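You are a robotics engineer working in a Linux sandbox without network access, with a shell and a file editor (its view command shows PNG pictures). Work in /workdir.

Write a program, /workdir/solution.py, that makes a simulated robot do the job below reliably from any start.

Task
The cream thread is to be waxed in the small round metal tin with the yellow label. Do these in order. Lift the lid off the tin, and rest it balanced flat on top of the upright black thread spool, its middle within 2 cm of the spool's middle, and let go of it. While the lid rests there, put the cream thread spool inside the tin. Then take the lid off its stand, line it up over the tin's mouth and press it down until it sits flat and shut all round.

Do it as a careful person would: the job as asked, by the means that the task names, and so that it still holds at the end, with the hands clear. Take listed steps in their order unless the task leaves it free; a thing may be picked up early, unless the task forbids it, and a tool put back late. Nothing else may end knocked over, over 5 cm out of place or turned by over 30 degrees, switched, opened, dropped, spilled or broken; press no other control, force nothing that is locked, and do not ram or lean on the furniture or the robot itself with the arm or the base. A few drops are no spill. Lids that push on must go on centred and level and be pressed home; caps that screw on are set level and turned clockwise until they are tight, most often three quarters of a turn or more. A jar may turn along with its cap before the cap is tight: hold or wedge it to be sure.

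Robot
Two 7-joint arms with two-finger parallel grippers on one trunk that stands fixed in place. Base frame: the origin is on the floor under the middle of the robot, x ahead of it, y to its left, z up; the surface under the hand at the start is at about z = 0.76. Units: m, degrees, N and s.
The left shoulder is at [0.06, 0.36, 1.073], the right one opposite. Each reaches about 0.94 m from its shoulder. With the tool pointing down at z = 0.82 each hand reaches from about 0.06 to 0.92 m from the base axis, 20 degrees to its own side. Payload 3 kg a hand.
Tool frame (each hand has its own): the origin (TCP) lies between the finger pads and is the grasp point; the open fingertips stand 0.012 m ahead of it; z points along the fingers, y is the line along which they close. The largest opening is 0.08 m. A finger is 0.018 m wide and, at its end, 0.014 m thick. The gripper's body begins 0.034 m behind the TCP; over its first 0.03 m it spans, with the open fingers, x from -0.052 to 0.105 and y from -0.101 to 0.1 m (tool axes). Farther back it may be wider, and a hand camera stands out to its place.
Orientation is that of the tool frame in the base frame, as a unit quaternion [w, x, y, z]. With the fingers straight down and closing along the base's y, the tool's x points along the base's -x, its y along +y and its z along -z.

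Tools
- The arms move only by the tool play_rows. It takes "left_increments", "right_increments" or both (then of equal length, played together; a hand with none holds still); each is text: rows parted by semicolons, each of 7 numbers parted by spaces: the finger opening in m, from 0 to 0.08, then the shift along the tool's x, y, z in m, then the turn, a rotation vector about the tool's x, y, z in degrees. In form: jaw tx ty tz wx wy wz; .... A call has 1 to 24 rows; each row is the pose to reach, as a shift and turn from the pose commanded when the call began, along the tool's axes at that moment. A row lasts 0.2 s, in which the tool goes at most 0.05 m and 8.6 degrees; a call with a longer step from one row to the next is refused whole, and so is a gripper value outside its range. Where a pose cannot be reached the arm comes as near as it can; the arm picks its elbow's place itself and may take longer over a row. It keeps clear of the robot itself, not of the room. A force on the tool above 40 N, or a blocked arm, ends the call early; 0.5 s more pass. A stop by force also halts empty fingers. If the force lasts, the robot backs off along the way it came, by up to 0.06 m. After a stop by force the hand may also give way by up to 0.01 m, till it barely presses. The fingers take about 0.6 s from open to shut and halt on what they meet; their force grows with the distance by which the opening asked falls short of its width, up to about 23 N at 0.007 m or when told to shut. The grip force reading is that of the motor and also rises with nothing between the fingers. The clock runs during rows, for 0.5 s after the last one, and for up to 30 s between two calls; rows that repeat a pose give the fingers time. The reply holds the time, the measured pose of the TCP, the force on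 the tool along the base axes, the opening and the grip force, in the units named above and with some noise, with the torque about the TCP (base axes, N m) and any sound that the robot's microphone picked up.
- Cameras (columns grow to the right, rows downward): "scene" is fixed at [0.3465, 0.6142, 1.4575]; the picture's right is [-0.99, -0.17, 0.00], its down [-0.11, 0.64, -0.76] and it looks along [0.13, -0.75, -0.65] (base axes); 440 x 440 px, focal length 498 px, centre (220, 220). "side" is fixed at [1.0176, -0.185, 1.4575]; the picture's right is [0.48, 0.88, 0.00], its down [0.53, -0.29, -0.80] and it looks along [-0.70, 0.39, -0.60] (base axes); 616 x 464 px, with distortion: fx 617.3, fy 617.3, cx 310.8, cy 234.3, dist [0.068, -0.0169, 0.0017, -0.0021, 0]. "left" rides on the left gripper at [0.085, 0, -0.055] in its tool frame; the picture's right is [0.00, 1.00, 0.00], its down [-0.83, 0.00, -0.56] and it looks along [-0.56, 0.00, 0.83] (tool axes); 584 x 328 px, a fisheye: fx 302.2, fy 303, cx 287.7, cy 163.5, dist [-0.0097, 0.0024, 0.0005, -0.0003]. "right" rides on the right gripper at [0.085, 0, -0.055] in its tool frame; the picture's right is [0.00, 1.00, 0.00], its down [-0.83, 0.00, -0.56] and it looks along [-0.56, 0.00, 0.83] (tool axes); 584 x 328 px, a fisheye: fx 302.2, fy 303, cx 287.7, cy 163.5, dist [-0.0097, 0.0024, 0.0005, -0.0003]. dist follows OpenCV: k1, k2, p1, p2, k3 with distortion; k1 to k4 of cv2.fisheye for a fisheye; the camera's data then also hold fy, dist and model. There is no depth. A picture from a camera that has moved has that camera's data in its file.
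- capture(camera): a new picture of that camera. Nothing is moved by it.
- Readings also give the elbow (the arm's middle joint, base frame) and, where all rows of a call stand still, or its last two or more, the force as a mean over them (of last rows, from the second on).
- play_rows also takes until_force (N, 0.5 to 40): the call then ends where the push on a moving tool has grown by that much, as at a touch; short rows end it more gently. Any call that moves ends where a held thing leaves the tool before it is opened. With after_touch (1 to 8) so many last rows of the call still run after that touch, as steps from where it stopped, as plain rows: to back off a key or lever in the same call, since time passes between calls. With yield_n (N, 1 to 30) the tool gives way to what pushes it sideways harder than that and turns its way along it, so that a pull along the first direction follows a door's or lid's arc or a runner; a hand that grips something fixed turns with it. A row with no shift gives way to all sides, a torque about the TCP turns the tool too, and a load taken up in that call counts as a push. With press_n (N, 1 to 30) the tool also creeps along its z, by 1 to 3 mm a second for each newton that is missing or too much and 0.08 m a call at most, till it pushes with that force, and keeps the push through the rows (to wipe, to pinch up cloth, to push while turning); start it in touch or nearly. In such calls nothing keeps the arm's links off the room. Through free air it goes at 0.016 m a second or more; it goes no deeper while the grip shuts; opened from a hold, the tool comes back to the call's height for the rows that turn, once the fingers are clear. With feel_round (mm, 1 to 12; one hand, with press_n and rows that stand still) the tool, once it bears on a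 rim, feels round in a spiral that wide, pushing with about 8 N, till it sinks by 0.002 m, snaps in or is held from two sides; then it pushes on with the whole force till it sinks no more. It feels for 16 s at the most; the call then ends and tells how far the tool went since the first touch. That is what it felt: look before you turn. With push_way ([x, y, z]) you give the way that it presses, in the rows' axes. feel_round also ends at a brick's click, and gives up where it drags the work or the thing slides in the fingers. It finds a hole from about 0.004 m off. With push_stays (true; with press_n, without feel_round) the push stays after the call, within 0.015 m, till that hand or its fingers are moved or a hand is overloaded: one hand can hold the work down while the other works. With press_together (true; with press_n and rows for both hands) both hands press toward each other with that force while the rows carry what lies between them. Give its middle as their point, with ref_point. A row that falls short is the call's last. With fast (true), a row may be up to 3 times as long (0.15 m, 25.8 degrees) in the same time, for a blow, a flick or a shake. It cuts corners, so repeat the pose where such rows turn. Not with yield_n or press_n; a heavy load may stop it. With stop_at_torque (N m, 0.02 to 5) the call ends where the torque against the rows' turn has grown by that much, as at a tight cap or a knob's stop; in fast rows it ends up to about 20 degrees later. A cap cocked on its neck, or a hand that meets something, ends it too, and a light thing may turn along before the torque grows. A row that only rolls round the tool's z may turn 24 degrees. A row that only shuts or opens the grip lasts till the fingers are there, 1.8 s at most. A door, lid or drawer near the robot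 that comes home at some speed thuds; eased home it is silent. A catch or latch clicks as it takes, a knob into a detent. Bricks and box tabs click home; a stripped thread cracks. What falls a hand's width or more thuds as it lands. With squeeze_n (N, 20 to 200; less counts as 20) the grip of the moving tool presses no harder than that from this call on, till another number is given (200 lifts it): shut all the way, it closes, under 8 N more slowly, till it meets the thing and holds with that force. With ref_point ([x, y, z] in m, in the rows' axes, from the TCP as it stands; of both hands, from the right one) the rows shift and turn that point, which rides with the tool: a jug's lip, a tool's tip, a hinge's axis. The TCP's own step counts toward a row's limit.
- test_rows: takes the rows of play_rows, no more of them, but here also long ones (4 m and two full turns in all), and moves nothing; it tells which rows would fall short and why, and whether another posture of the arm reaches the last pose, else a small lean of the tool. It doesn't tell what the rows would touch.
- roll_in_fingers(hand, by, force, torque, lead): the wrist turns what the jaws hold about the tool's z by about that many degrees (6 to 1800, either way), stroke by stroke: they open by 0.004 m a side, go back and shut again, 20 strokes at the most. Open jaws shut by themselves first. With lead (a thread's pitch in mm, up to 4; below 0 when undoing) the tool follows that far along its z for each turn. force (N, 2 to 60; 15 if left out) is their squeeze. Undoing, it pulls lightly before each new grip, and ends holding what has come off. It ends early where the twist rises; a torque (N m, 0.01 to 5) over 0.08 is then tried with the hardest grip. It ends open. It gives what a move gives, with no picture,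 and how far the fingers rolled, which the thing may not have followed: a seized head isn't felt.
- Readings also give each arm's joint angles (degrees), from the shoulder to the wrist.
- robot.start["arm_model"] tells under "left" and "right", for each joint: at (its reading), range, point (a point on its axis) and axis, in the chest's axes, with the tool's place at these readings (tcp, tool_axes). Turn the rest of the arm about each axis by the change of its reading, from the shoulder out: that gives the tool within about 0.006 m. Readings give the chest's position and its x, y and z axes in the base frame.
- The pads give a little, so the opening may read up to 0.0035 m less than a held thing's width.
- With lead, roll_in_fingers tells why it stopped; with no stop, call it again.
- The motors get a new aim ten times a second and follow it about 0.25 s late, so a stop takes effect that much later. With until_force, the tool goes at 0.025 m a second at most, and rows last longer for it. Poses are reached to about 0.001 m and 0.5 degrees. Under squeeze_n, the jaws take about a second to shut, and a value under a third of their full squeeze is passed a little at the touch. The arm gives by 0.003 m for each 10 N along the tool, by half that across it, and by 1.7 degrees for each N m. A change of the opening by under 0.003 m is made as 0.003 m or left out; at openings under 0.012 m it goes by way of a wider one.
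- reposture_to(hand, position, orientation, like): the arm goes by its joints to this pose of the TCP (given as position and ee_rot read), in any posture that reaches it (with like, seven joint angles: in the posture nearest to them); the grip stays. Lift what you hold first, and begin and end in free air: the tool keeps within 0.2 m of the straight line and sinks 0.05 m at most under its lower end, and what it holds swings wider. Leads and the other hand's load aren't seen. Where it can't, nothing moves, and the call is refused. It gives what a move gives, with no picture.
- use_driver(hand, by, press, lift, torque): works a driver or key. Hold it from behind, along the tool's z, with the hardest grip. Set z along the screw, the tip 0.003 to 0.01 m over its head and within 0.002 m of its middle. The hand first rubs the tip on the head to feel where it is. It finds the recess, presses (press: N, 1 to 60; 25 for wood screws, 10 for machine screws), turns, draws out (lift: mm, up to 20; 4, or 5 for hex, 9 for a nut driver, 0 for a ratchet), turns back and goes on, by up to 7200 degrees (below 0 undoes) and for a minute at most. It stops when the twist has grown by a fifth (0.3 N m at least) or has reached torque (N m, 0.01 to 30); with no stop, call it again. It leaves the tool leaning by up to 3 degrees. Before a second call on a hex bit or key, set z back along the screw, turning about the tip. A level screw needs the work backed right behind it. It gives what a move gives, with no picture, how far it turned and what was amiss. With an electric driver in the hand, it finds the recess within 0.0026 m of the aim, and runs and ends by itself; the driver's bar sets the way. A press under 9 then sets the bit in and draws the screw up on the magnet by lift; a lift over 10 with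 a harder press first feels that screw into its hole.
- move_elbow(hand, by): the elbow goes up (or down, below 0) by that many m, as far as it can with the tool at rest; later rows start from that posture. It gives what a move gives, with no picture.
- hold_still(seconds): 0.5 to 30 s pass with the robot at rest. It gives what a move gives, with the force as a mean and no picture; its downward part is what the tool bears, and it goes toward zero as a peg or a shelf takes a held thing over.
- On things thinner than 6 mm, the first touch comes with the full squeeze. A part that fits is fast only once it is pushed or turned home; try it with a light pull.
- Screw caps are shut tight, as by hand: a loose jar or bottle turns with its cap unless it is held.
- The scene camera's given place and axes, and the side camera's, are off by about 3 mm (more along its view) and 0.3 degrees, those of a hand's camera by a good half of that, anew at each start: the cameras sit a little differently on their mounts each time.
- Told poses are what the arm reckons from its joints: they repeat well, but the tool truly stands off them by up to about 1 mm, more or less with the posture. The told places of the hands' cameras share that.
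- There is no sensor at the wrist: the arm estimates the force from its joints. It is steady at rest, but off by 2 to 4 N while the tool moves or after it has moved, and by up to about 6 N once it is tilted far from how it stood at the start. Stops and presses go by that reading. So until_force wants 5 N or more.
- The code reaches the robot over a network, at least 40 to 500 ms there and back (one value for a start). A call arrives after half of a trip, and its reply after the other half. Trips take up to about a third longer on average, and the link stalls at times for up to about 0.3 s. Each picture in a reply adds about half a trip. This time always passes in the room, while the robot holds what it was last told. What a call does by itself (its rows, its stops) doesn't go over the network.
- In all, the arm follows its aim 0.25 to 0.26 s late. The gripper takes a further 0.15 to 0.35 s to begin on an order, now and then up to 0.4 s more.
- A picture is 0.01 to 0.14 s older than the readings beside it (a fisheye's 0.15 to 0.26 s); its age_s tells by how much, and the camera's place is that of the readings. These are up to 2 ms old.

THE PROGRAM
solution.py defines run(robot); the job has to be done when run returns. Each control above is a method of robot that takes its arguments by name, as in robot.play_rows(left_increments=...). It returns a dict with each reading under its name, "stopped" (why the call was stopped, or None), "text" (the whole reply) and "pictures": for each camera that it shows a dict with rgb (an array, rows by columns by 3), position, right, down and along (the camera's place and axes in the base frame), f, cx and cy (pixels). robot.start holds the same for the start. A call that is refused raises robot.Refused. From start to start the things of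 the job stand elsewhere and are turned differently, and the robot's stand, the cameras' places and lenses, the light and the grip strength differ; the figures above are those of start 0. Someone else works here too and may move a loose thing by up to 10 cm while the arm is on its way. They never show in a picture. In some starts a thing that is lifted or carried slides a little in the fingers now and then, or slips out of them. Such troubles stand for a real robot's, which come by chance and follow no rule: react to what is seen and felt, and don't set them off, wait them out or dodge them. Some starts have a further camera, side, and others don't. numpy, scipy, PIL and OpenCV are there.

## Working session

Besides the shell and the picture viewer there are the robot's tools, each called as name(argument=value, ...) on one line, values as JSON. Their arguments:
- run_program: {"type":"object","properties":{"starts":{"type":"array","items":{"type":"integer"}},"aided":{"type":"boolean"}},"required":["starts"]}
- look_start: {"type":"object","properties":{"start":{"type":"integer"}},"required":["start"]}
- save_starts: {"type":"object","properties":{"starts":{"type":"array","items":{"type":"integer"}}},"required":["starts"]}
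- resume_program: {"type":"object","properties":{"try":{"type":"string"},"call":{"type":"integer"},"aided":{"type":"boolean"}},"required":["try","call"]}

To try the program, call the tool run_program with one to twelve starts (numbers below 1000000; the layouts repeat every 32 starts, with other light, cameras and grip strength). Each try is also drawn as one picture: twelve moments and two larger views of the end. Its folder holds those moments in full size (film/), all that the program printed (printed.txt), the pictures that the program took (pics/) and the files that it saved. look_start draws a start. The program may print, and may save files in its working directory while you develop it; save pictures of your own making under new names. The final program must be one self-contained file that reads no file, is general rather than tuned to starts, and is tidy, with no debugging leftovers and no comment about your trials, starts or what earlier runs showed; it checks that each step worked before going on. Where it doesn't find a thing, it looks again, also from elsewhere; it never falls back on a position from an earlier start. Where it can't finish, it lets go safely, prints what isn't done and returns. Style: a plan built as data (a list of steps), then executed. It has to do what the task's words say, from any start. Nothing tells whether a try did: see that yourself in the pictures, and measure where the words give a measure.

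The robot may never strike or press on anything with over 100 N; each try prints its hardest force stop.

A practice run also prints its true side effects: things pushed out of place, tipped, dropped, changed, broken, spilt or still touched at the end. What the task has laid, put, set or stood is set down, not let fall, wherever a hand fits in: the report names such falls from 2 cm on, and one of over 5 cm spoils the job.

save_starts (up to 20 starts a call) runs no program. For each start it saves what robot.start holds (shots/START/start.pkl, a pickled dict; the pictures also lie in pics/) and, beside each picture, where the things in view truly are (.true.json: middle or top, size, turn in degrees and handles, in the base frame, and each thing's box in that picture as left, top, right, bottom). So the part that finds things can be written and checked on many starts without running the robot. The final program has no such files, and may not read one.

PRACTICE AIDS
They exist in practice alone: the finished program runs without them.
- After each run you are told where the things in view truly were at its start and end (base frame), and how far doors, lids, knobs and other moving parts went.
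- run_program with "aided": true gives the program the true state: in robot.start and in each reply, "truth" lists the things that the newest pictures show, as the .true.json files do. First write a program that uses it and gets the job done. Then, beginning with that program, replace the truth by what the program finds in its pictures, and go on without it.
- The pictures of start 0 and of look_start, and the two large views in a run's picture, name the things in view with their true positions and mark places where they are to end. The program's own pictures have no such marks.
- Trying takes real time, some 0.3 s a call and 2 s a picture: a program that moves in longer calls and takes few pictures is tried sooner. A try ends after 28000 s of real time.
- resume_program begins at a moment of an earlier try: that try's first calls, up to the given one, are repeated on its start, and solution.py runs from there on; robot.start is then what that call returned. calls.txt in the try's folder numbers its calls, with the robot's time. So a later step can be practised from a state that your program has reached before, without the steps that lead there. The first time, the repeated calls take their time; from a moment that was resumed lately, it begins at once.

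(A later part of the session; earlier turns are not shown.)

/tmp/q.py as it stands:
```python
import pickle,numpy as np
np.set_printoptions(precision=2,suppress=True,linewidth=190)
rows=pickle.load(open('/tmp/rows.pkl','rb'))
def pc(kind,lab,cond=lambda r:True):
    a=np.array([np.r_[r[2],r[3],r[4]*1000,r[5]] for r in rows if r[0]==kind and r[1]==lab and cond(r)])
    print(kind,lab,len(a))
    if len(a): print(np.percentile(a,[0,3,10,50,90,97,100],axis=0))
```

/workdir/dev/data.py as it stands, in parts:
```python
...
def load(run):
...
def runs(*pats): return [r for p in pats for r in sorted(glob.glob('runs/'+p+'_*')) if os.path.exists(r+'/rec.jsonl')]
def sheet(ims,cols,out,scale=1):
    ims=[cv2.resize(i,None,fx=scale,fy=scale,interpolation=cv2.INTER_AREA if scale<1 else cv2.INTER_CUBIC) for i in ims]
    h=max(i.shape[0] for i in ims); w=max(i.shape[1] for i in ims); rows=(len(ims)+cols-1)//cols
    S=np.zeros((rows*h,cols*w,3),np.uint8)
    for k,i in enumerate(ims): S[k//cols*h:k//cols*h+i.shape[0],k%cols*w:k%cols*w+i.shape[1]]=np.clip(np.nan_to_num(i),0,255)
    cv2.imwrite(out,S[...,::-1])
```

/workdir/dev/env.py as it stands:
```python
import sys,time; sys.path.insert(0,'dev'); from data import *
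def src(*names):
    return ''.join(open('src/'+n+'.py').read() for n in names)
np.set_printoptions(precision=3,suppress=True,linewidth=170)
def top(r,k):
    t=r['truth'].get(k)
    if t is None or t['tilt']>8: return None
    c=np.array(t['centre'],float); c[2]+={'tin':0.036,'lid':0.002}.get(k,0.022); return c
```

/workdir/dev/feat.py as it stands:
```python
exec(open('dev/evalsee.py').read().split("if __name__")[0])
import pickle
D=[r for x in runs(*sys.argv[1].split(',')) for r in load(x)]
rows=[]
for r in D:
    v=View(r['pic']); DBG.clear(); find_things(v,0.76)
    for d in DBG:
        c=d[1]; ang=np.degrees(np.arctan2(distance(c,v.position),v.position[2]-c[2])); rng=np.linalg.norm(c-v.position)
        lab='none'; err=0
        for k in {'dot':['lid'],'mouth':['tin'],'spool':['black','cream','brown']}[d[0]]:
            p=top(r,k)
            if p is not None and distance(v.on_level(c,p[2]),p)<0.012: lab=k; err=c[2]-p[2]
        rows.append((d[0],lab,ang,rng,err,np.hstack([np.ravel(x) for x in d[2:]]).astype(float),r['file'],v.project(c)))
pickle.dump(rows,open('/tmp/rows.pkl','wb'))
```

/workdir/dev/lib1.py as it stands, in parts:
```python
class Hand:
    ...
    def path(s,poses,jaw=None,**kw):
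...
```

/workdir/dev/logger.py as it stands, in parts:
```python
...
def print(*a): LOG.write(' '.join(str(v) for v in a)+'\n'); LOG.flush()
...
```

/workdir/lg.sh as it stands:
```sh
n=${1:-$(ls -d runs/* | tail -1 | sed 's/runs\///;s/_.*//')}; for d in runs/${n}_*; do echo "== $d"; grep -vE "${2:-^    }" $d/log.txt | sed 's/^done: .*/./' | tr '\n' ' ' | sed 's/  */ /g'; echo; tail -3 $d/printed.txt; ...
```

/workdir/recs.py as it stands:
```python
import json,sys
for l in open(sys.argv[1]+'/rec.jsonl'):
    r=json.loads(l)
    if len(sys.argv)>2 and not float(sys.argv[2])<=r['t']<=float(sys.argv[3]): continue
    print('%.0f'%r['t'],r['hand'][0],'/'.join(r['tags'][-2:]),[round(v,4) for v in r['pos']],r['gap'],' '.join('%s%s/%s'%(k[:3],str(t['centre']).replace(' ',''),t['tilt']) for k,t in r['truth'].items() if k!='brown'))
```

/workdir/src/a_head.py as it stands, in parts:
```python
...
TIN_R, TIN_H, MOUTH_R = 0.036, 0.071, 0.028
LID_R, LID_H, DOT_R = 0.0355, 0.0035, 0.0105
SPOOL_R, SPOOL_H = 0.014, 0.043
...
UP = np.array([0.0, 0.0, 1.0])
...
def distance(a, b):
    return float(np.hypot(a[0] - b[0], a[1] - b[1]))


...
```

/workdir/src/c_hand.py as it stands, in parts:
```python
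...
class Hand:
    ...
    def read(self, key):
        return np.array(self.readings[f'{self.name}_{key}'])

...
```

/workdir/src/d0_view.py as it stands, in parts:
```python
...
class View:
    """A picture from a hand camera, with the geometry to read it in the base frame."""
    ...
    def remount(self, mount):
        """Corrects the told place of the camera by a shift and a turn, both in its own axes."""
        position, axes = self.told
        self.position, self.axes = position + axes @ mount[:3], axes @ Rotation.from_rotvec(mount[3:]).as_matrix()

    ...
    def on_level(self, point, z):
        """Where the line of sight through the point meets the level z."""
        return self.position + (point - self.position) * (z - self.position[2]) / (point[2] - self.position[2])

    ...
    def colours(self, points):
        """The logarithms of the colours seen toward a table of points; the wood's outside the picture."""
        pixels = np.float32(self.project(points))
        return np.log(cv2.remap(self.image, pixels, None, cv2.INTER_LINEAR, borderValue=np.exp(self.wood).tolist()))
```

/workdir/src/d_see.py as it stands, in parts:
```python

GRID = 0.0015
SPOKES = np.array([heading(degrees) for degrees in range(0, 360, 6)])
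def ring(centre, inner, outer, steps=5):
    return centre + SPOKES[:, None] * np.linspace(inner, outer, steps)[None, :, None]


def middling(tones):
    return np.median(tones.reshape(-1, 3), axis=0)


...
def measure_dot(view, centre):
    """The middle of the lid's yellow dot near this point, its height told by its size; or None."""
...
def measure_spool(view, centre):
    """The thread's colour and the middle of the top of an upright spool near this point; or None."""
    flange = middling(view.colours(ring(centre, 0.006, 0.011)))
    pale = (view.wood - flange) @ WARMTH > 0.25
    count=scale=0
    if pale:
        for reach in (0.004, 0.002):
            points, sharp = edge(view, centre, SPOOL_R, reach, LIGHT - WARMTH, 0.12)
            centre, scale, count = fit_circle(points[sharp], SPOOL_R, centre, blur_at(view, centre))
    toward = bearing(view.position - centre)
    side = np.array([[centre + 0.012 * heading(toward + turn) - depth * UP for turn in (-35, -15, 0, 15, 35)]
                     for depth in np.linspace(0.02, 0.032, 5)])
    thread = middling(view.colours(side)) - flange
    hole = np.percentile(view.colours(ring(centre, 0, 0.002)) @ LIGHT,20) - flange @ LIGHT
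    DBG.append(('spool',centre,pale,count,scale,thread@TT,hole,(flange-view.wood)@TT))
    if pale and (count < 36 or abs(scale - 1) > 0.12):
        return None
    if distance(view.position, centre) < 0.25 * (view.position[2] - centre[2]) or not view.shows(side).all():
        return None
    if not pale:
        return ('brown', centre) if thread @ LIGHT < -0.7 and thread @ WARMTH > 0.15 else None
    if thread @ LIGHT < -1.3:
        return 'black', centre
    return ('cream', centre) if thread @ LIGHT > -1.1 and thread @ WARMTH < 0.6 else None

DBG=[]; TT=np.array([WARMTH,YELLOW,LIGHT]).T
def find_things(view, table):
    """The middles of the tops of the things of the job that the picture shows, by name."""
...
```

```bash
cd /workdir && sed -i 's/LID_R, LID_H, DOT_R = 0.0355, 0.0035, 0.0105/LID_R, LID_H, DOT_R = 0.0355, 0.0035, 0.0109/' src/a_head.py && cat >> src/d_see.py <<'E'


def fit_mount(sightings):
    """The correction of the camera's place that makes the sightings (view, point) of one level point agree."""
    sights = [(point - view.position) @ view.axes for view, point in sightings]
    level = sightings[0][1][2]

    def misses(mount):
        points = []
        for (view, _), sight in zip(sightings, sights):
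            view.remount(mount)
            points.append(view.on_level(view.position + view.axes @ sight, level))
        return np.r_[(points - np.mean(points, axis=0)).ravel() / 0.0003, mount / MOUNT_DOUBT]

    return least_squares(misses, np.zeros(6), loss='soft_l1', f_scale=2, x_scale=MOUNT_DOUBT).x
E
sed -i 's/^GRID = 0.0015/GRID = 0.0015\nMOUNT_DOUBT = np.repeat([0.002, 0.003], 3)/' src/d_see.py
cat > /tmp/c.py <<'E'
exec(open('dev/evalsee.py').read().split("if __name__")[0])
for run in runs('023','024'):
    d=load(run); cal=[r for r in d if 'calibrate' in r['tags']]; hand=cal[0]['hand']; S=[]
    for r in cal:
        v=View(r['pic']); S.append((v,find_things(v,0.76)['lid']))
    before=np.array([p for v,p in S]); m=fit_mount(S); print(run,hand,m*1000)
    out=collections.defaultdict(list)
    for r in d:
        if r['hand']!=hand: continue
        v=View(r['pic'],m); DBG.clear(); f=find_things(v,0.76); tag=r['tags'][-1]
        if r['carry'] and tag!='load_tin':
            dot=measure_dot(v,np.array(r['pos'])-0.007*UP)
            print('   held',None if dot is None else (dot-top(r,'lid'))*1000,None if dot is None else (dot-r['pos'])*1000)
        for k in ('lid','tin','black','cream'):
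            p=top(r,k)
            if k in f and p is not None and np.linalg.norm(p-v.position)<0.2 and distance(p,f[k])<0.01:
                if k=='tin':
                    mm=[x for x in DBG if x[0]=='mouth']
                    if mm and distance(mm[0][1],f[k])<1e-6: print('   mouth',(f[k]-p)[:2]*1000,'scale %.3f lip %.1f rim %.1f'%(mm[0][3],mm[0][-2],mm[0][-1]),mm[0][2],(p-v.position))
                elif k=='lid': out[k+('_tin' if p[2]>0.82 else '_sp')].append(np.r_[(f[k]-p)[:2],f['dot'][2]-f['lid'][2]]*1000)
                else: out[k].append((f[k]-p)[:2]*1000)
    for k,e in out.items(): print('  ',k,len(e),np.mean(e,0).round(1),np.std(e,0).round(1))
E
OMP_NUM_THREADS=1 python /tmp/c.py
```

```text
runs/023_start19 left [ 0.905  1.004  0.127 -0.503  0.862  0.276]
   held [-1.56   0.091  0.552] [-5.56   0.291 -8.848]
   held [-1.532 -0.024 -0.015] [-5.432 -0.124 -6.415]
   held [-0.839  0.613  0.141] [-0.339  0.413 -6.359]
   mouth [0.212 1.08 ] scale 1.046 lip 29.3 rim 37.6 54 [ 0.056 -0.001 -0.106]
   lid_tin 17 [ 0.9 -0.3  2.3] [1.4 0.6 1.2]
   black 1 [-0.9  0.8] [0. 0.]
   lid_sp 2 [ 1.4 -0.1  3.9] [0.8 0.  0.9]
runs/023_start3 left [ 1.025  0.466 -1.682 -0.111 -0.079 -0.743]
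   held [ 0.311 -0.402  0.719] [-1.189  0.098 -6.581]
   mouth [ 0.226 -0.447] scale 1.054 lip 29.6 rim 37.8 54 [ 0.059 -0.001 -0.117]
   held [ 0.124 -0.241  1.701] [-0.876  0.059 -3.599]
   mouth [0.692 0.546] scale 1.053 lip 29.5 rim 37.6 58 [ 0.056 -0.003 -0.107]
   lid_tin 14 [0.6 0.  2.9] [1.1 0.5 1.5]
   lid_sp 2 [1.3 0.3 1. ] [0.3 0.1 0.1]
   cream 1 [2. 0.] [0. 0.]
runs/024_start0 left [ 1.393  1.444 -1.776 -0.352 -1.014 -2.38 ]
   held [-1.036  1.358  2.079] [-0.436  1.758 -5.521]
   held [-1.334  0.783  1.883] [-2.134  1.183 -3.317]
   mouth [-0.184  0.258] scale 1.051 lip 29.5 rim 37.6 54 [ 0.058 -0.002 -0.117]
   held [-1.669  0.998  1.459] [-1.869  1.298 -3.341]
   mouth [0.785 0.398] scale 1.051 lip 29.4 rim 37.7 53 [ 0.055 -0.001 -0.107]
   lid_tin 14 [0.4 0.4 2.6] [1.3 0.5 1.1]
   cream 5 [ 1.1 -0.7] [0.8 1.2]
   black 6 [ 0.2 -0.2] [1.1 1.1]
   lid_sp 4 [0.5 0.9 2.2] [0.5 0.4 0.9]
runs/024_start10 right [-1.411  2.794  0.591 -0.931  0.346  1.494]
   held [-2.094  1.567  0.62 ] [-2.294  1.267 -5.78 ]
   mouth [-0.869  1.366] scale 1.047 lip 29.4 rim 37.6 58 [ 0.056  0.002 -0.116]
   held [-0.683  1.499  0.039] [-0.783  1.099 -3.861]
   mouth [-0.894  1.388] scale 1.049 lip 29.5 rim 37.6 52 [ 0.054 -0.001 -0.105]
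   held [-1.258  1.475  1.114] [-1.058  1.575 -3.486]
   mouth [-0.666  1.38 ] scale 1.051 lip 29.6 rim 37.8 58 [ 0.055  0.001 -0.106]
   lid_tin 12 [-0.4  1.2  2.4] [0.5 0.2 1.2]
   black 1 [-0.8  1.3] [0. 0.]
   lid_sp 3 [-0.2  1.   1.5] [0.2 0.2 0.2]
   cream 1 [-0.2  1.1] [0. 0.]
runs/024_start15 left [ 0.345  1.111 -4.416  0.486  1.543  2.506]
   held None None
   mouth [-1.933  0.449] scale 1.044 lip 29.2 rim 37.2 38 [ 0.084 -0.    -0.098]
   held None None
   lid_tin 8 [-0.5  0.1  1.9] [0.6 0.5 0.6]
   black 1 [-0.8  0.5] [0. 0.]
   lid_sp 2 [-0.7 -0.6  1.4] [0.2 0.1 0. ]
   cream 1 [-0.8  0. ] [0. 0.]
runs/024_start18 right [-0.241  1.199 -0.468 -0.533 -0.669 -1.554]
   held [-0.431  1.358  1.238] [-0.031  1.058 -6.262]
   mouth [1.443 1.049] scale 1.043 lip 29.3 rim 37.4 52 [ 0.057 -0.    -0.116]
   held [0.287 1.424 0.611] [-0.613  1.224 -4.189]
   mouth [0.517 0.752] scale 1.041 lip 29.1 rim 37.4 52 [ 0.055  0.    -0.105]
   lid_tin 12 [1.2 0.8 2. ] [0.7 0.9 1.2]
   cream 8 [1.4 0.8] [0.6 1.1]
   black 1 [2.  1.1] [0. 0.]
   lid_sp 3 [1.  1.2 1.7] [0.1 1.5 0.8]
runs/024_start5 left [ 0.26   2.03  -2.246 -0.333 -0.875 -2.289]
   held [-2.937 -0.137  1.533] [-4.137  0.763 -6.267]
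   mouth [-3.786  0.722] scale 0.971 lip 27.3 rim 35.3 39 [ 0.059 -0.    -0.119]
   held [-2.394 -0.47   0.779] [-1.594  0.53  -4.021]
   mouth [-3.88  0.28] scale 0.978 lip 27.4 rim 35.4 45 [ 0.056 -0.    -0.109]
   lid_tin 14 [-1.1 -0.3  2.7] [0.9 0.2 1.1]
   black 1 [-1.1 -0.1] [0. 0.]
   lid_sp 2 [-0.1 -0.6  1.9] [0.2 0.  0.1]
   cream 1 [-0.8 -0.3] [0. 0.]
runs/024_start8 right [-1.399  1.495  1.214 -0.872  0.455  1.659]
   held [-1.665  1.46   1.238] [-1.965  0.96  -6.162]
   mouth [-0.427  2.33 ] scale 1.047 lip 29.4 rim 37.5 54 [ 0.057 -0.001 -0.113]
   held [-0.881  0.814  0.546] [-1.281  1.014 -4.554]
   mouth [-1.053  1.602] scale 1.051 lip 29.5 rim 37.7 51 [ 0.055 -0.002 -0.106]
   lid_tin 14 [-0.5  1.   2.5] [0.7 1.2 1.4]
   black 1 [0.7 2.2] [0. 0.]
   lid_sp 2 [-0.4  1.3  1.5] [0.5 0.1 0.5]
   cream 1 [0.6 1.6] [0. 0.]
```

```bash
cd /workdir && cat /tmp/q.py - > /tmp/q4.py <<'E'
import sys; sys.path.insert(0,'dev'); from data import *
ims=[]
def add(r):
    im=cv2.imread(r[6])[...,::-1]; im=cv2.copyMakeBorder(im,60,60,60,60,0); u,v=r[7].astype(int)+60; c=cv2.resize(im[v-50:v+50,u-50:u+50].astype(np.float32)*1.4,None,fx=2,fy=2); cv2.putText(c,str(len(ims)),(3,14),0,0.5,(0,255,0)); print(len(ims),r[1],'%.0f %.2f'%r[2:4],r[5]); ims.append(c)
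for r in rows:
    if r[0]!='spool' or r[2]>62: continue
    f=r[5]
    if r[1]=='black' and f[1]>=40 and f[5]>-1.8: add(r)
    if r[1]=='cream' and f[1]>=40 and (f[5]<-1.15 or f[4]<0.05): add(r)
    if r[1]=='none' and not f[0] and f[5]<-0.7 and f[3]>0.15: add(r)
sheet(ims,7,'m.png')
E
python /tmp/q4.py; cat > /tmp/c.py <<'E'
exec(open('dev/evalsee.py').read().split("if __name__")[0])
d=[r for r in load('runs/024_start15') if r['carry']][0]; e=[r for r in load('runs/024_start5') if r['carry']][-1]
v=View(d['pic']); DBG.clear(); print(measure_dot(v,np.array(d['pos'])-0.007*UP),DBG)
sheet([d['pic']['rgb'][128:,140:440]*1.8,e['pic']['rgb'][:200,140:440]*1.3],2,'m2.png',2)
E
python /tmp/c.py
```

```text
0 black 40 0.12 [ 1.   59.    1.03  0.32  0.   -1.62 -1.82 -0.55 -0.15  0.48]
1 cream 38 0.15 [ 1.   57.    0.99  0.22  0.05 -0.34 -0.95 -0.61 -0.15  0.54]
2 none 56 0.21 [ 0.    0.    0.    0.21  0.04 -0.9  -0.68 -0.18 -0.02  0.57]
3 black 24 0.12 [ 1.   60.    1.02  0.34  0.05 -1.25 -2.55 -0.52 -0.15  0.49]
4 none 61 0.42 [ 0.    0.    0.    0.65  0.07 -1.45 -0.98  0.09  0.02  0.01]
5 cream 21 0.28 [ 1.   60.    1.    0.51  0.15 -1.29 -0.44 -0.64 -0.12  0.91]
6 cream 30 0.20 [ 1.   60.    1.    0.6   0.15 -1.45 -0.78 -0.66 -0.15  0.94]
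7 cream 39 0.15 [ 1.   60.    1.    0.48  0.14 -1.37 -0.97 -0.61 -0.17  1.02]
8 black 24 0.12 [ 1.   60.    1.    0.43 -0.01 -1.42 -2.7  -0.61 -0.2   0.57]
9 black 24 0.12 [ 1.   60.    1.01  0.38 -0.01 -1.38 -2.45 -0.6  -0.2   0.58]
10 black 22 0.29 [ 1.   60.    1.01  0.35  0.06 -1.66 -1.87 -0.6  -0.13  0.63]
11 cream 42 0.36 [ 1.   60.    1.    0.19  0.05 -0.53 -0.51 -0.64 -0.13  0.82]
12 cream 51 0.23 [ 1.   54.    0.99  0.16  0.04 -0.37 -1.08 -0.6  -0.13  0.52]
13 black 39 0.33 [ 1.   60.    1.02 -0.07 -0.    0.13 -1.29 -0.41 -0.12  0.27]
14 cream 50 0.23 [ 1.   54.    0.99  0.13  0.04 -0.37 -1.22 -0.58 -0.13  0.51]
15 black 23 0.12 [ 1.   60.    1.01  0.39  0.08 -1.37 -2.53 -0.59 -0.17  0.57]
16 none 61 0.42 [ 0.    0.    0.    0.46  0.06 -1.27 -0.91  0.07 -0.01 -0.02]
17 cream 39 0.22 [ 1.   60.    1.    0.07  0.01 -0.63 -1.59 -0.56 -0.11  0.67]
18 cream 48 0.18 [ 1.   59.    1.    0.07  0.   -0.58 -1.4  -0.55 -0.14  0.68]
19 black 24 0.12 [ 1.   60.    1.01  0.28  0.07 -1.3  -2.54 -0.58 -0.14  0.69]
20 cream 32 0.30 [ 1.   60.    1.01  0.5   0.16 -1.18 -0.86 -0.62 -0.16  0.99]
21 black 23 0.12 [ 1.   59.    0.99  0.36  0.1  -1.4  -2.47 -0.64 -0.17  0.71]
22 none 57 0.24 [ 0.    0.    0.    0.2   0.04 -0.75 -0.6  -0.09 -0.05  0.45]
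23 black 23 0.12 [ 1.   60.    1.03  0.43  0.09 -1.46 -2.63 -0.57 -0.14  0.52]
None [('dot', array([0.79 , 0.276, 0.871]), np.int64(14), array([-0.356, -0.031], dtype=float32), np.float64(0.016666666666666666))]
```

View /workdir/m.png

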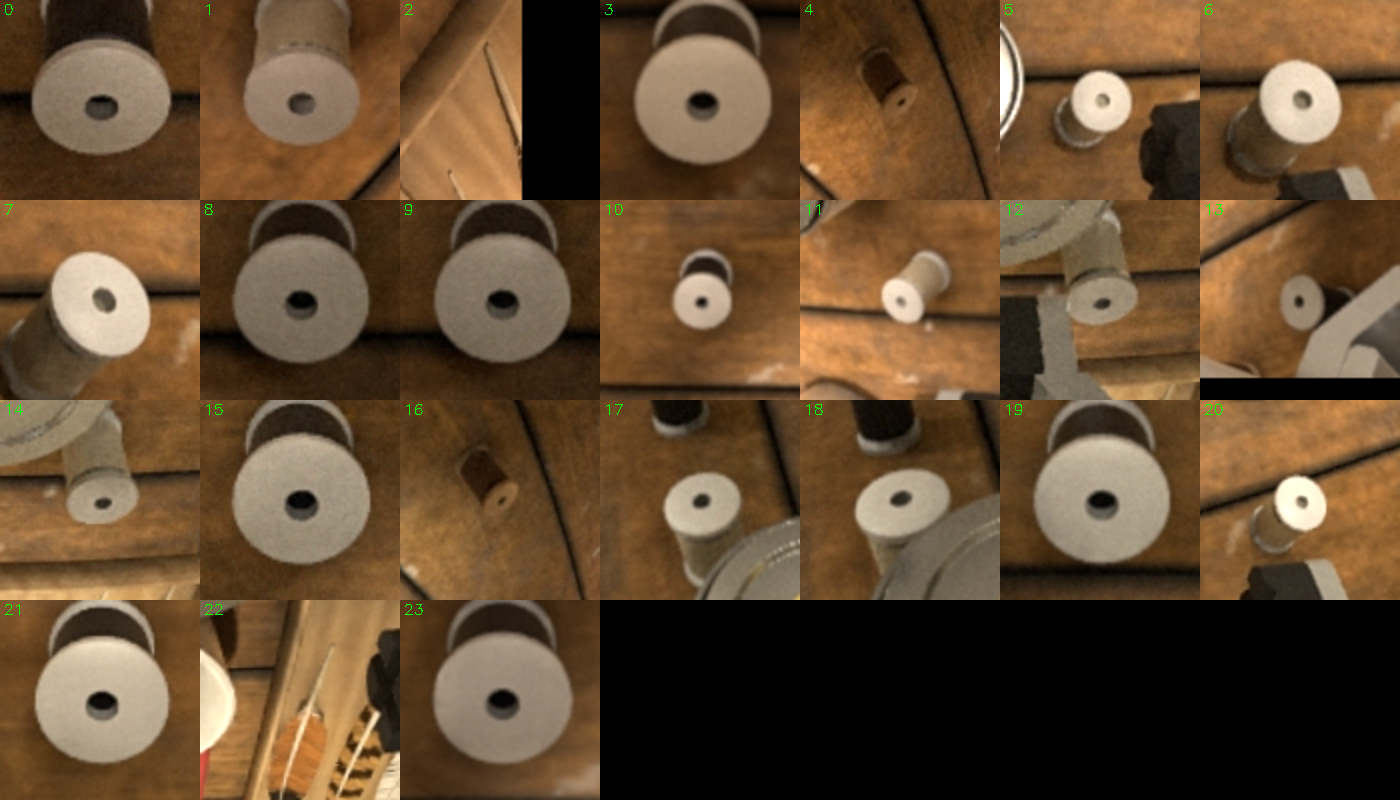

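View /workdir/m2.png

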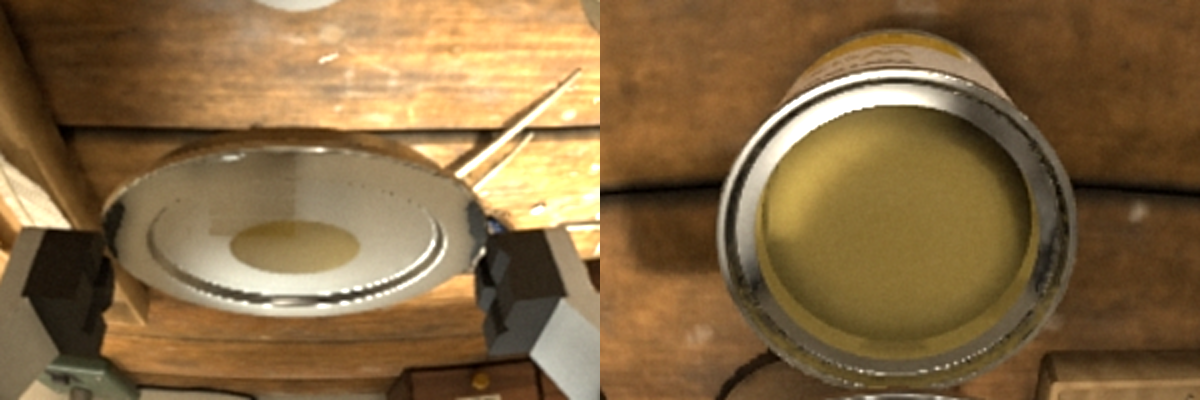

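```bash
cd /workdir && python - <<'E'
s=open('src/d_see.py').read()
s=s.replace("for turn in (-35, -15, 0, 15, 35)]","for turn in range(-24, 25, 12)]").replace("np.linspace(0.02, 0.032, 5)","np.linspace(0.022, 0.034, 5)")
s=s.replace("DBG.append(('spool',centre,pale,count,scale,thread@TT,hole,(flange-view.wood)@TT))","DBG.append(('spool',centre,pale,count,scale,thread@TT,hole,(flange-view.wood)@TT,(middling(view.colours(ring(centre,0.022,0.04)))-view.wood)@LIGHT,np.ptp(np.percentile(view.colours(side)@LIGHT,[15,85])),np.ptp(np.percentile(view.colours(ring(centre, 0.006, 0.011))@LIGHT,[5,95]))))")
open('src/d_see.py','w').write(s)
E
OMP_NUM_THREADS=1 python dev/feat.py 023,024; cat /tmp/q.py - > /tmp/q5.py <<'E'
import matplotlib; matplotlib.use('Agg'); import matplotlib.pyplot as plt
fig,ax=plt.subplots(2,3,figsize=(15,9)); ax=ax.ravel()
for lab,c in (('black','k'),('cream','y'),('brown','r'),('none','c')):
    a=np.array([r[5] for r in rows if r[0]=='spool' and r[1]==lab and r[2]<62 and (r[5][1]>=38 or (not r[5][0] and r[5][5]<-.5))])
    if not len(a): continue
    p,cnt,sc,tW,tY,tL,hole,fW,fY,fL,sur,tsp,fsp=a.T
    for x,(u,v,n) in zip(ax,((tL,hole,'tL hole'),(tL+fL-sur,tY,'tL-sur tY'),(tL+fL,tW,'tL-wood tW'),(cnt,hole,'count hole'),(tsp,fsp,'thread spread, flange spread'),(fW,tL+0.5*hole,'fW, tL+.5hole'))):
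        x.plot(u,v,c+'.'); x.set_title(n)
plt.tight_layout(); plt.savefig('m.png',dpi=85)
E
python /tmp/q5.py
```

```text
Traceback (most recent call last):
  File "/tmp/q5.py", line 8, in <module>
    import matplotlib; matplotlib.use('Agg'); import matplotlib.pyplot as plt
    ^^^^^^^^^^^^^^^^^
ModuleNotFoundError: No module named 'matplotlib'
```

View /workdir/m.png

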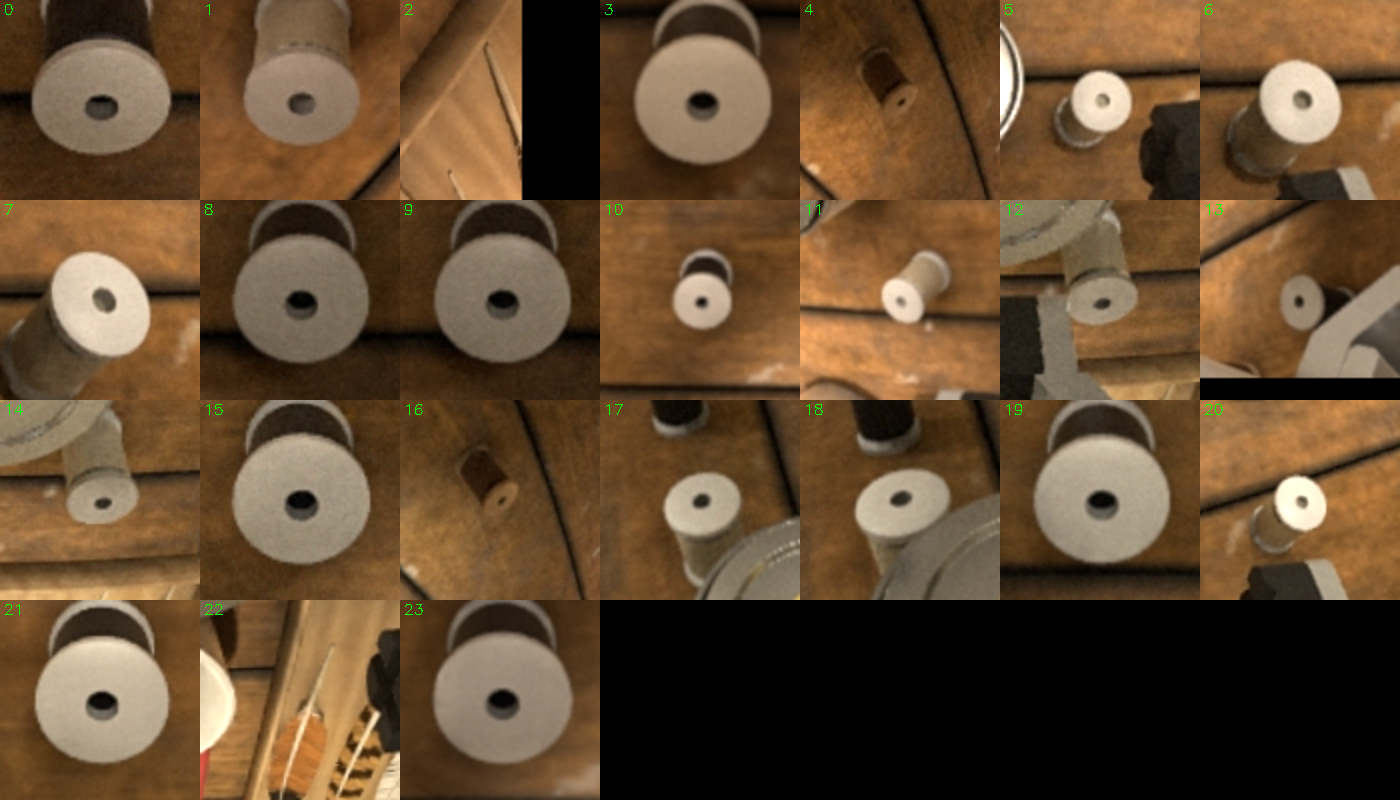

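```bash
cd /workdir && cat /tmp/q.py - > /tmp/q5.py <<'E'
import sys; sys.path.insert(0,'dev'); from data import *
def plot(sets,title):
    im=np.full((360,420,3),255,np.uint8); al=np.vstack([s[0] for s in sets]); lo,hi=al.min(0),al.max(0)
    f=lambda p:(int(40+370*(p[0]-lo[0])/(hi[0]-lo[0])),int(335-315*(p[1]-lo[1])/(hi[1]-lo[1])))
    for t in np.linspace(0,1,6):
        p=lo+t*(hi-lo); u,v=f(p); cv2.line(im,(u,20),(u,335),(225,225,225)); cv2.line(im,(40,v),(410,v),(225,225,225)); cv2.putText(im,'%.2f'%p[0],(u-20,352),0,0.38,0); cv2.putText(im,'%.2f'%p[1],(0,v),0,0.38,0)
    for a,c in sets:
        for p in a: cv2.circle(im,f(p),2,c,-1)
    cv2.putText(im,title,(100,13),0,0.45,0); return im
S={}
for lab,c in (('black',(0,0,0)),('cream',(220,170,0)),('brown',(220,0,0)),('none',(0,170,255))):
    a=np.array([r[5] for r in rows if r[0]=='spool' and r[1]==lab and r[2]<62 and (r[5][1]>=38 or (not r[5][0] and r[5][5]<-.5))])
    if not len(a): continue
    p,cnt,sc,tW,tY,tL,hole,fW,fY,fL,sur,tsp,fsp=a.T
    for u,v,n in ((tL,hole,'tL hole'),(tL+fL-sur,tY,'tL-sur tY'),(tL+fL,tW,'tL-wood tW'),(cnt,hole,'count hole'),(tsp,fsp,'thread spread, flange spread'),(fW,tL+0.5*hole,'fW, tL+.5hole')): S.setdefault(n,[]).append((np.c_[u,v],c))
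sheet([plot(s,n) for n,s in S.items()],3,'m.png')
E
python /tmp/q5.py
```

```text
(no output)
```

View /workdir/m.png

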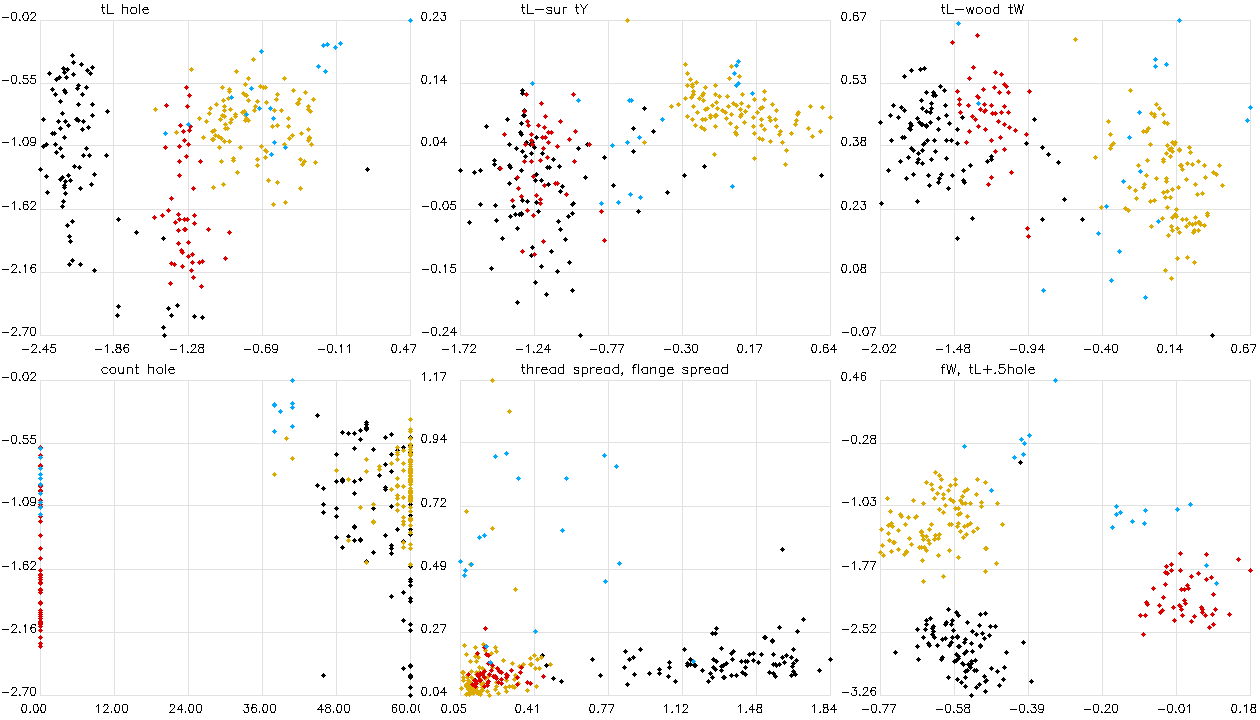

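```bash
cd /workdir && sed -i 's/centre + 0.012 \* heading(toward + turn)/centre + 0.011 * heading(toward + turn)/; s/np.linspace(0.022, 0.034, 5)/np.linspace(0.018, 0.027, 5)/' src/d_see.py && OMP_NUM_THREADS=1 python dev/feat.py 023,024; python /tmp/q5.py
```

```text
(no output)
```

View /workdir/m.png

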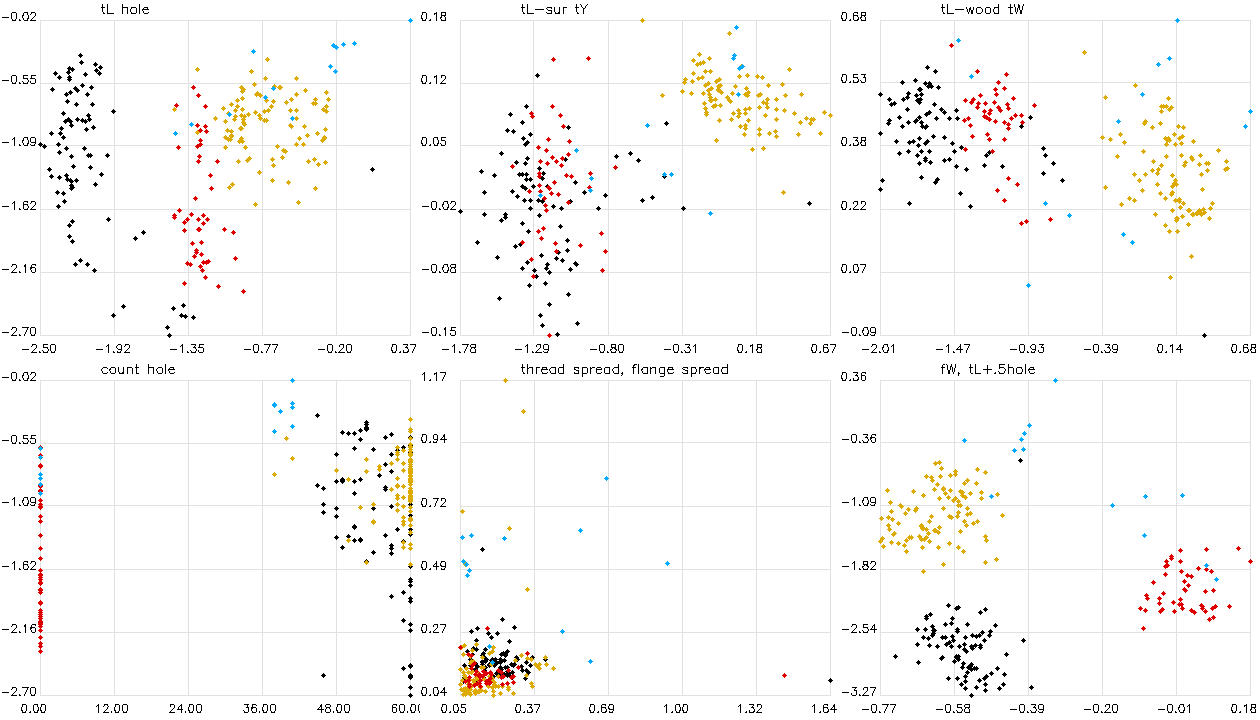

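```bash
cd /workdir && python - <<'E'
import json,glob
for f in sorted(glob.glob('shots/*/pics/*.true.json'))[:80]:
    T=json.load(open(f))['things']
    L=[t for t in T if 'lamp' in t['name']]
    B=[t['centre'] for t in T if t['name']=='thread spool' and t['yaw']==-90]
    if L and B: print(f,B,[(t['name'],t['centre'],t['size']) for t in L])
E
python recs.py runs/024_start5 | cut -c1-190 | awk '{print $1,$3,$4,$5,$6,$NF}' | head -22; python recs.py runs/024_start0 | cut -c1-190 | sed -n '12,20p'; grep -c . runs/024_start8/log.txt; sh lg.sh 024
```

```text
5 search/gauge_tin [0.32, 0.1795, 0.9993] cre[0.409,-0.239,0.781]/0
8 search/gauge_tin [0.5197, 0.1801, 0.9999] cre[0.409,-0.239,0.781]/0
11 search/gauge_tin [0.7, 0.1805, 0.9994] cre[0.409,-0.239,0.781]/0
17 search/gauge_tin [0.3209, -0.1805, 1.0] cre[0.409,-0.239,0.781]/0
24 approach/gauge_tin [0.4193, -0.1051, 0.9501] cre[0.409,-0.239,0.781]/0
25 approach/gauge_tin [0.4135, -0.1051, 0.8948] cre[0.409,-0.239,0.781]/0
33 calibrate/gauge_tin [0.3964, -0.1042, 0.8715] cre[0.409,-0.239,0.781]/0
35 calibrate/gauge_tin [0.4065, -0.1156, 0.9019] cre[0.409,-0.239,0.781]/0
36 calibrate/gauge_tin [0.4317, -0.0948, 0.9519] cre[0.409,-0.239,0.781]/0
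39 calibrate/gauge_tin [0.4319, -0.1149, 0.9515] cre[0.409,-0.239,0.781]/0
40 calibrate/gauge_tin [0.4039, -0.0924, 0.8821] cre[0.409,-0.239,0.781]/0
49 sight/loosen_lid [0.3638, -0.0898, 0.9597] cre[0.409,-0.239,0.781]/0
50 sight/loosen_lid [0.3636, -0.0906, 0.8719] cre[0.409,-0.239,0.781]/0
53 sight/loosen_lid [0.3681, -0.0916, 0.8216] cre[0.409,-0.239,0.781]/0
96 take_lid/rest_lid [0.419, -0.1046, 0.9497] cre[0.409,-0.239,0.781]/0
97 take_lid/rest_lid [0.4159, -0.1048, 0.8977] cre[0.409,-0.239,0.781]/0
114 sight/rest_lid [0.4032, 0.0521, 0.8628] cre[0.409,-0.239,0.781]/0
124 sight/rest_lid [0.351, 0.0531, 0.8811] cre[0.409,-0.239,0.781]/0
129 approach/load_tin [0.4094, -0.2394, 0.9497] cre[0.409,-0.239,0.781]/0
131 approach/load_tin [0.4051, -0.2359, 0.8637] cre[0.409,-0.239,0.781]/0
140 sight/load_tin [0.4447, -0.1061, 0.8919] cre[0.445,-0.105,0.867]/0
154 take_lid/lay_lid [0.3679, 0.0532, 0.9493] cre[0.418,-0.105,0.785]/0
83 l take_lid/rest_lid [0.4618, 0.0195, 0.9507] 0.08 tin[0.462,0.019,0.795]/0 lid[0.462,0.019,0.835]/0 bla[0.451,0.139,0.781]/0 cre[0.457,-0.058,0.781]/0
84 l take_lid/rest_lid [0.4572, 0.0192, 0.8968] 0.08 tin[0.462,0.019,0.795]/0 lid[0.462,0.019,0.835]/0 bla[0.451,0.139,0.781]/0 cre[0.457,-0.058,0.781]/0
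95 l sight/rest_lid [0.4844, 0.1386, 0.8606] 0.0686 tin[0.462,0.019,0.795]/0 lid[0.485,0.139,0.851]/0 bla[0.451,0.139,0.781]/0 cre[0.457,-0.058,0.781]/0
107 l take_lid/rest_lid [0.3202, 0.1802, 0.9994] 0.03 tin[0.462,0.019,0.795]/0 lid[0.45,0.138,0.805]/0 bla[0.451,0.139,0.781]/0 cre[0.457,-0.058,0.781]/0
110 l take_lid/rest_lid [0.4502, 0.1382, 0.9504] 0.08 tin[0.462,0.019,0.795]/0 lid[0.45,0.138,0.805]/0 bla[0.451,0.139,0.781]/0 cre[0.457,-0.058,0.781]/0
111 l take_lid/rest_lid [0.4454, 0.1385, 0.8676] 0.08 tin[0.462,0.019,0.795]/0 lid[0.45,0.138,0.805]/0 bla[0.451,0.139,0.781]/0 cre[0.457,-0.058,0.781]/0
118 l sight/rest_lid [0.4858, 0.1386, 0.8622] 0.069 tin[0.462,0.019,0.795]/0 lid[0.485,0.139,0.855]/0 bla[0.451,0.139,0.781]/0 cre[0.457,-0.058,0.781]/0
127 l sight/rest_lid [0.4338, 0.1392, 0.8803] 0.08 tin[0.462,0.019,0.795]/0 lid[0.452,0.138,0.805]/0 bla[0.451,0.139,0.781]/0 cre[0.457,-0.058,0.781]/0
132 l approach/load_tin [0.4569, -0.0581, 0.9508] 0.0519 tin[0.462,0.019,0.795]/0 lid[0.452,0.138,0.805]/0 bla[0.451,0.139,0.781]/0 cre[0.457,-0.058,0.781]/0
32
== runs/024_start0
. . rest the lid on the black spool: what the fingers carried has slipped out . . . . . 
== runs/024_start10
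. . . . lay the lid on the tin: the right hand was stopped: stopped in row 1 (right hand): the force on the tool passed its limit at 40 N (the readings are from after the stop); the commanded pose is now the measured one . . . 
== runs/024_start15
. . . . lay the lid on the tin: the tin has moved lay the lid on the tin: the lid has moved lay the lid on the tin: neither hand can reach there lay the lid on the tin: neither hand can reach there not done: lay the lid on the tin; press the lid shut; take the hands away 
== runs/024_start18
. . . . . . . 
== runs/024_start5
. . . . . . . 
== runs/024_start8
. . . . . . . Traceback (most recent call last):
  File "<stdin>", line 6, in <module>
KeyError: 'size'
```

```bash
cd /workdir && python - <<'E'
import json,glob
seen=set()
for f in sorted(glob.glob('shots/*/pics/*.true.json')):
    T=json.load(open(f))['things']
    B=[t['centre'] for t in T if t['name']=='thread spool' and t['yaw']==-90]
    for t in T:
        if B and 'centre' in t and t['name'] not in seen and (t['centre'][2]>0.79 or 'lamp' in t['name']) and t['centre'][0]-B[0][0]<0.7:
            seen.add(t['name']); print(t['name'],[round(t['centre'][0]-B[0][0],3),round(t['centre'][1]-B[0][1],3),t['centre'][2]],t.get('size'),t.get('yaw'))
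E
```

```text
small wax polish tin [0.04, -0.461, 0.795] [0.072, 0.072, 0.071] -99.0
lid [0.04, -0.461, 0.833] [0.071, 0.071, 0.004] -99.0
vice screw [0.23, -0.747, 0.812] None None
vice jaw [0.23, -0.668, 0.815] None None
sanding disc [0.442, -0.6, 0.835] None None
lamp shade [0.522, -0.137, 1.183] None None
```

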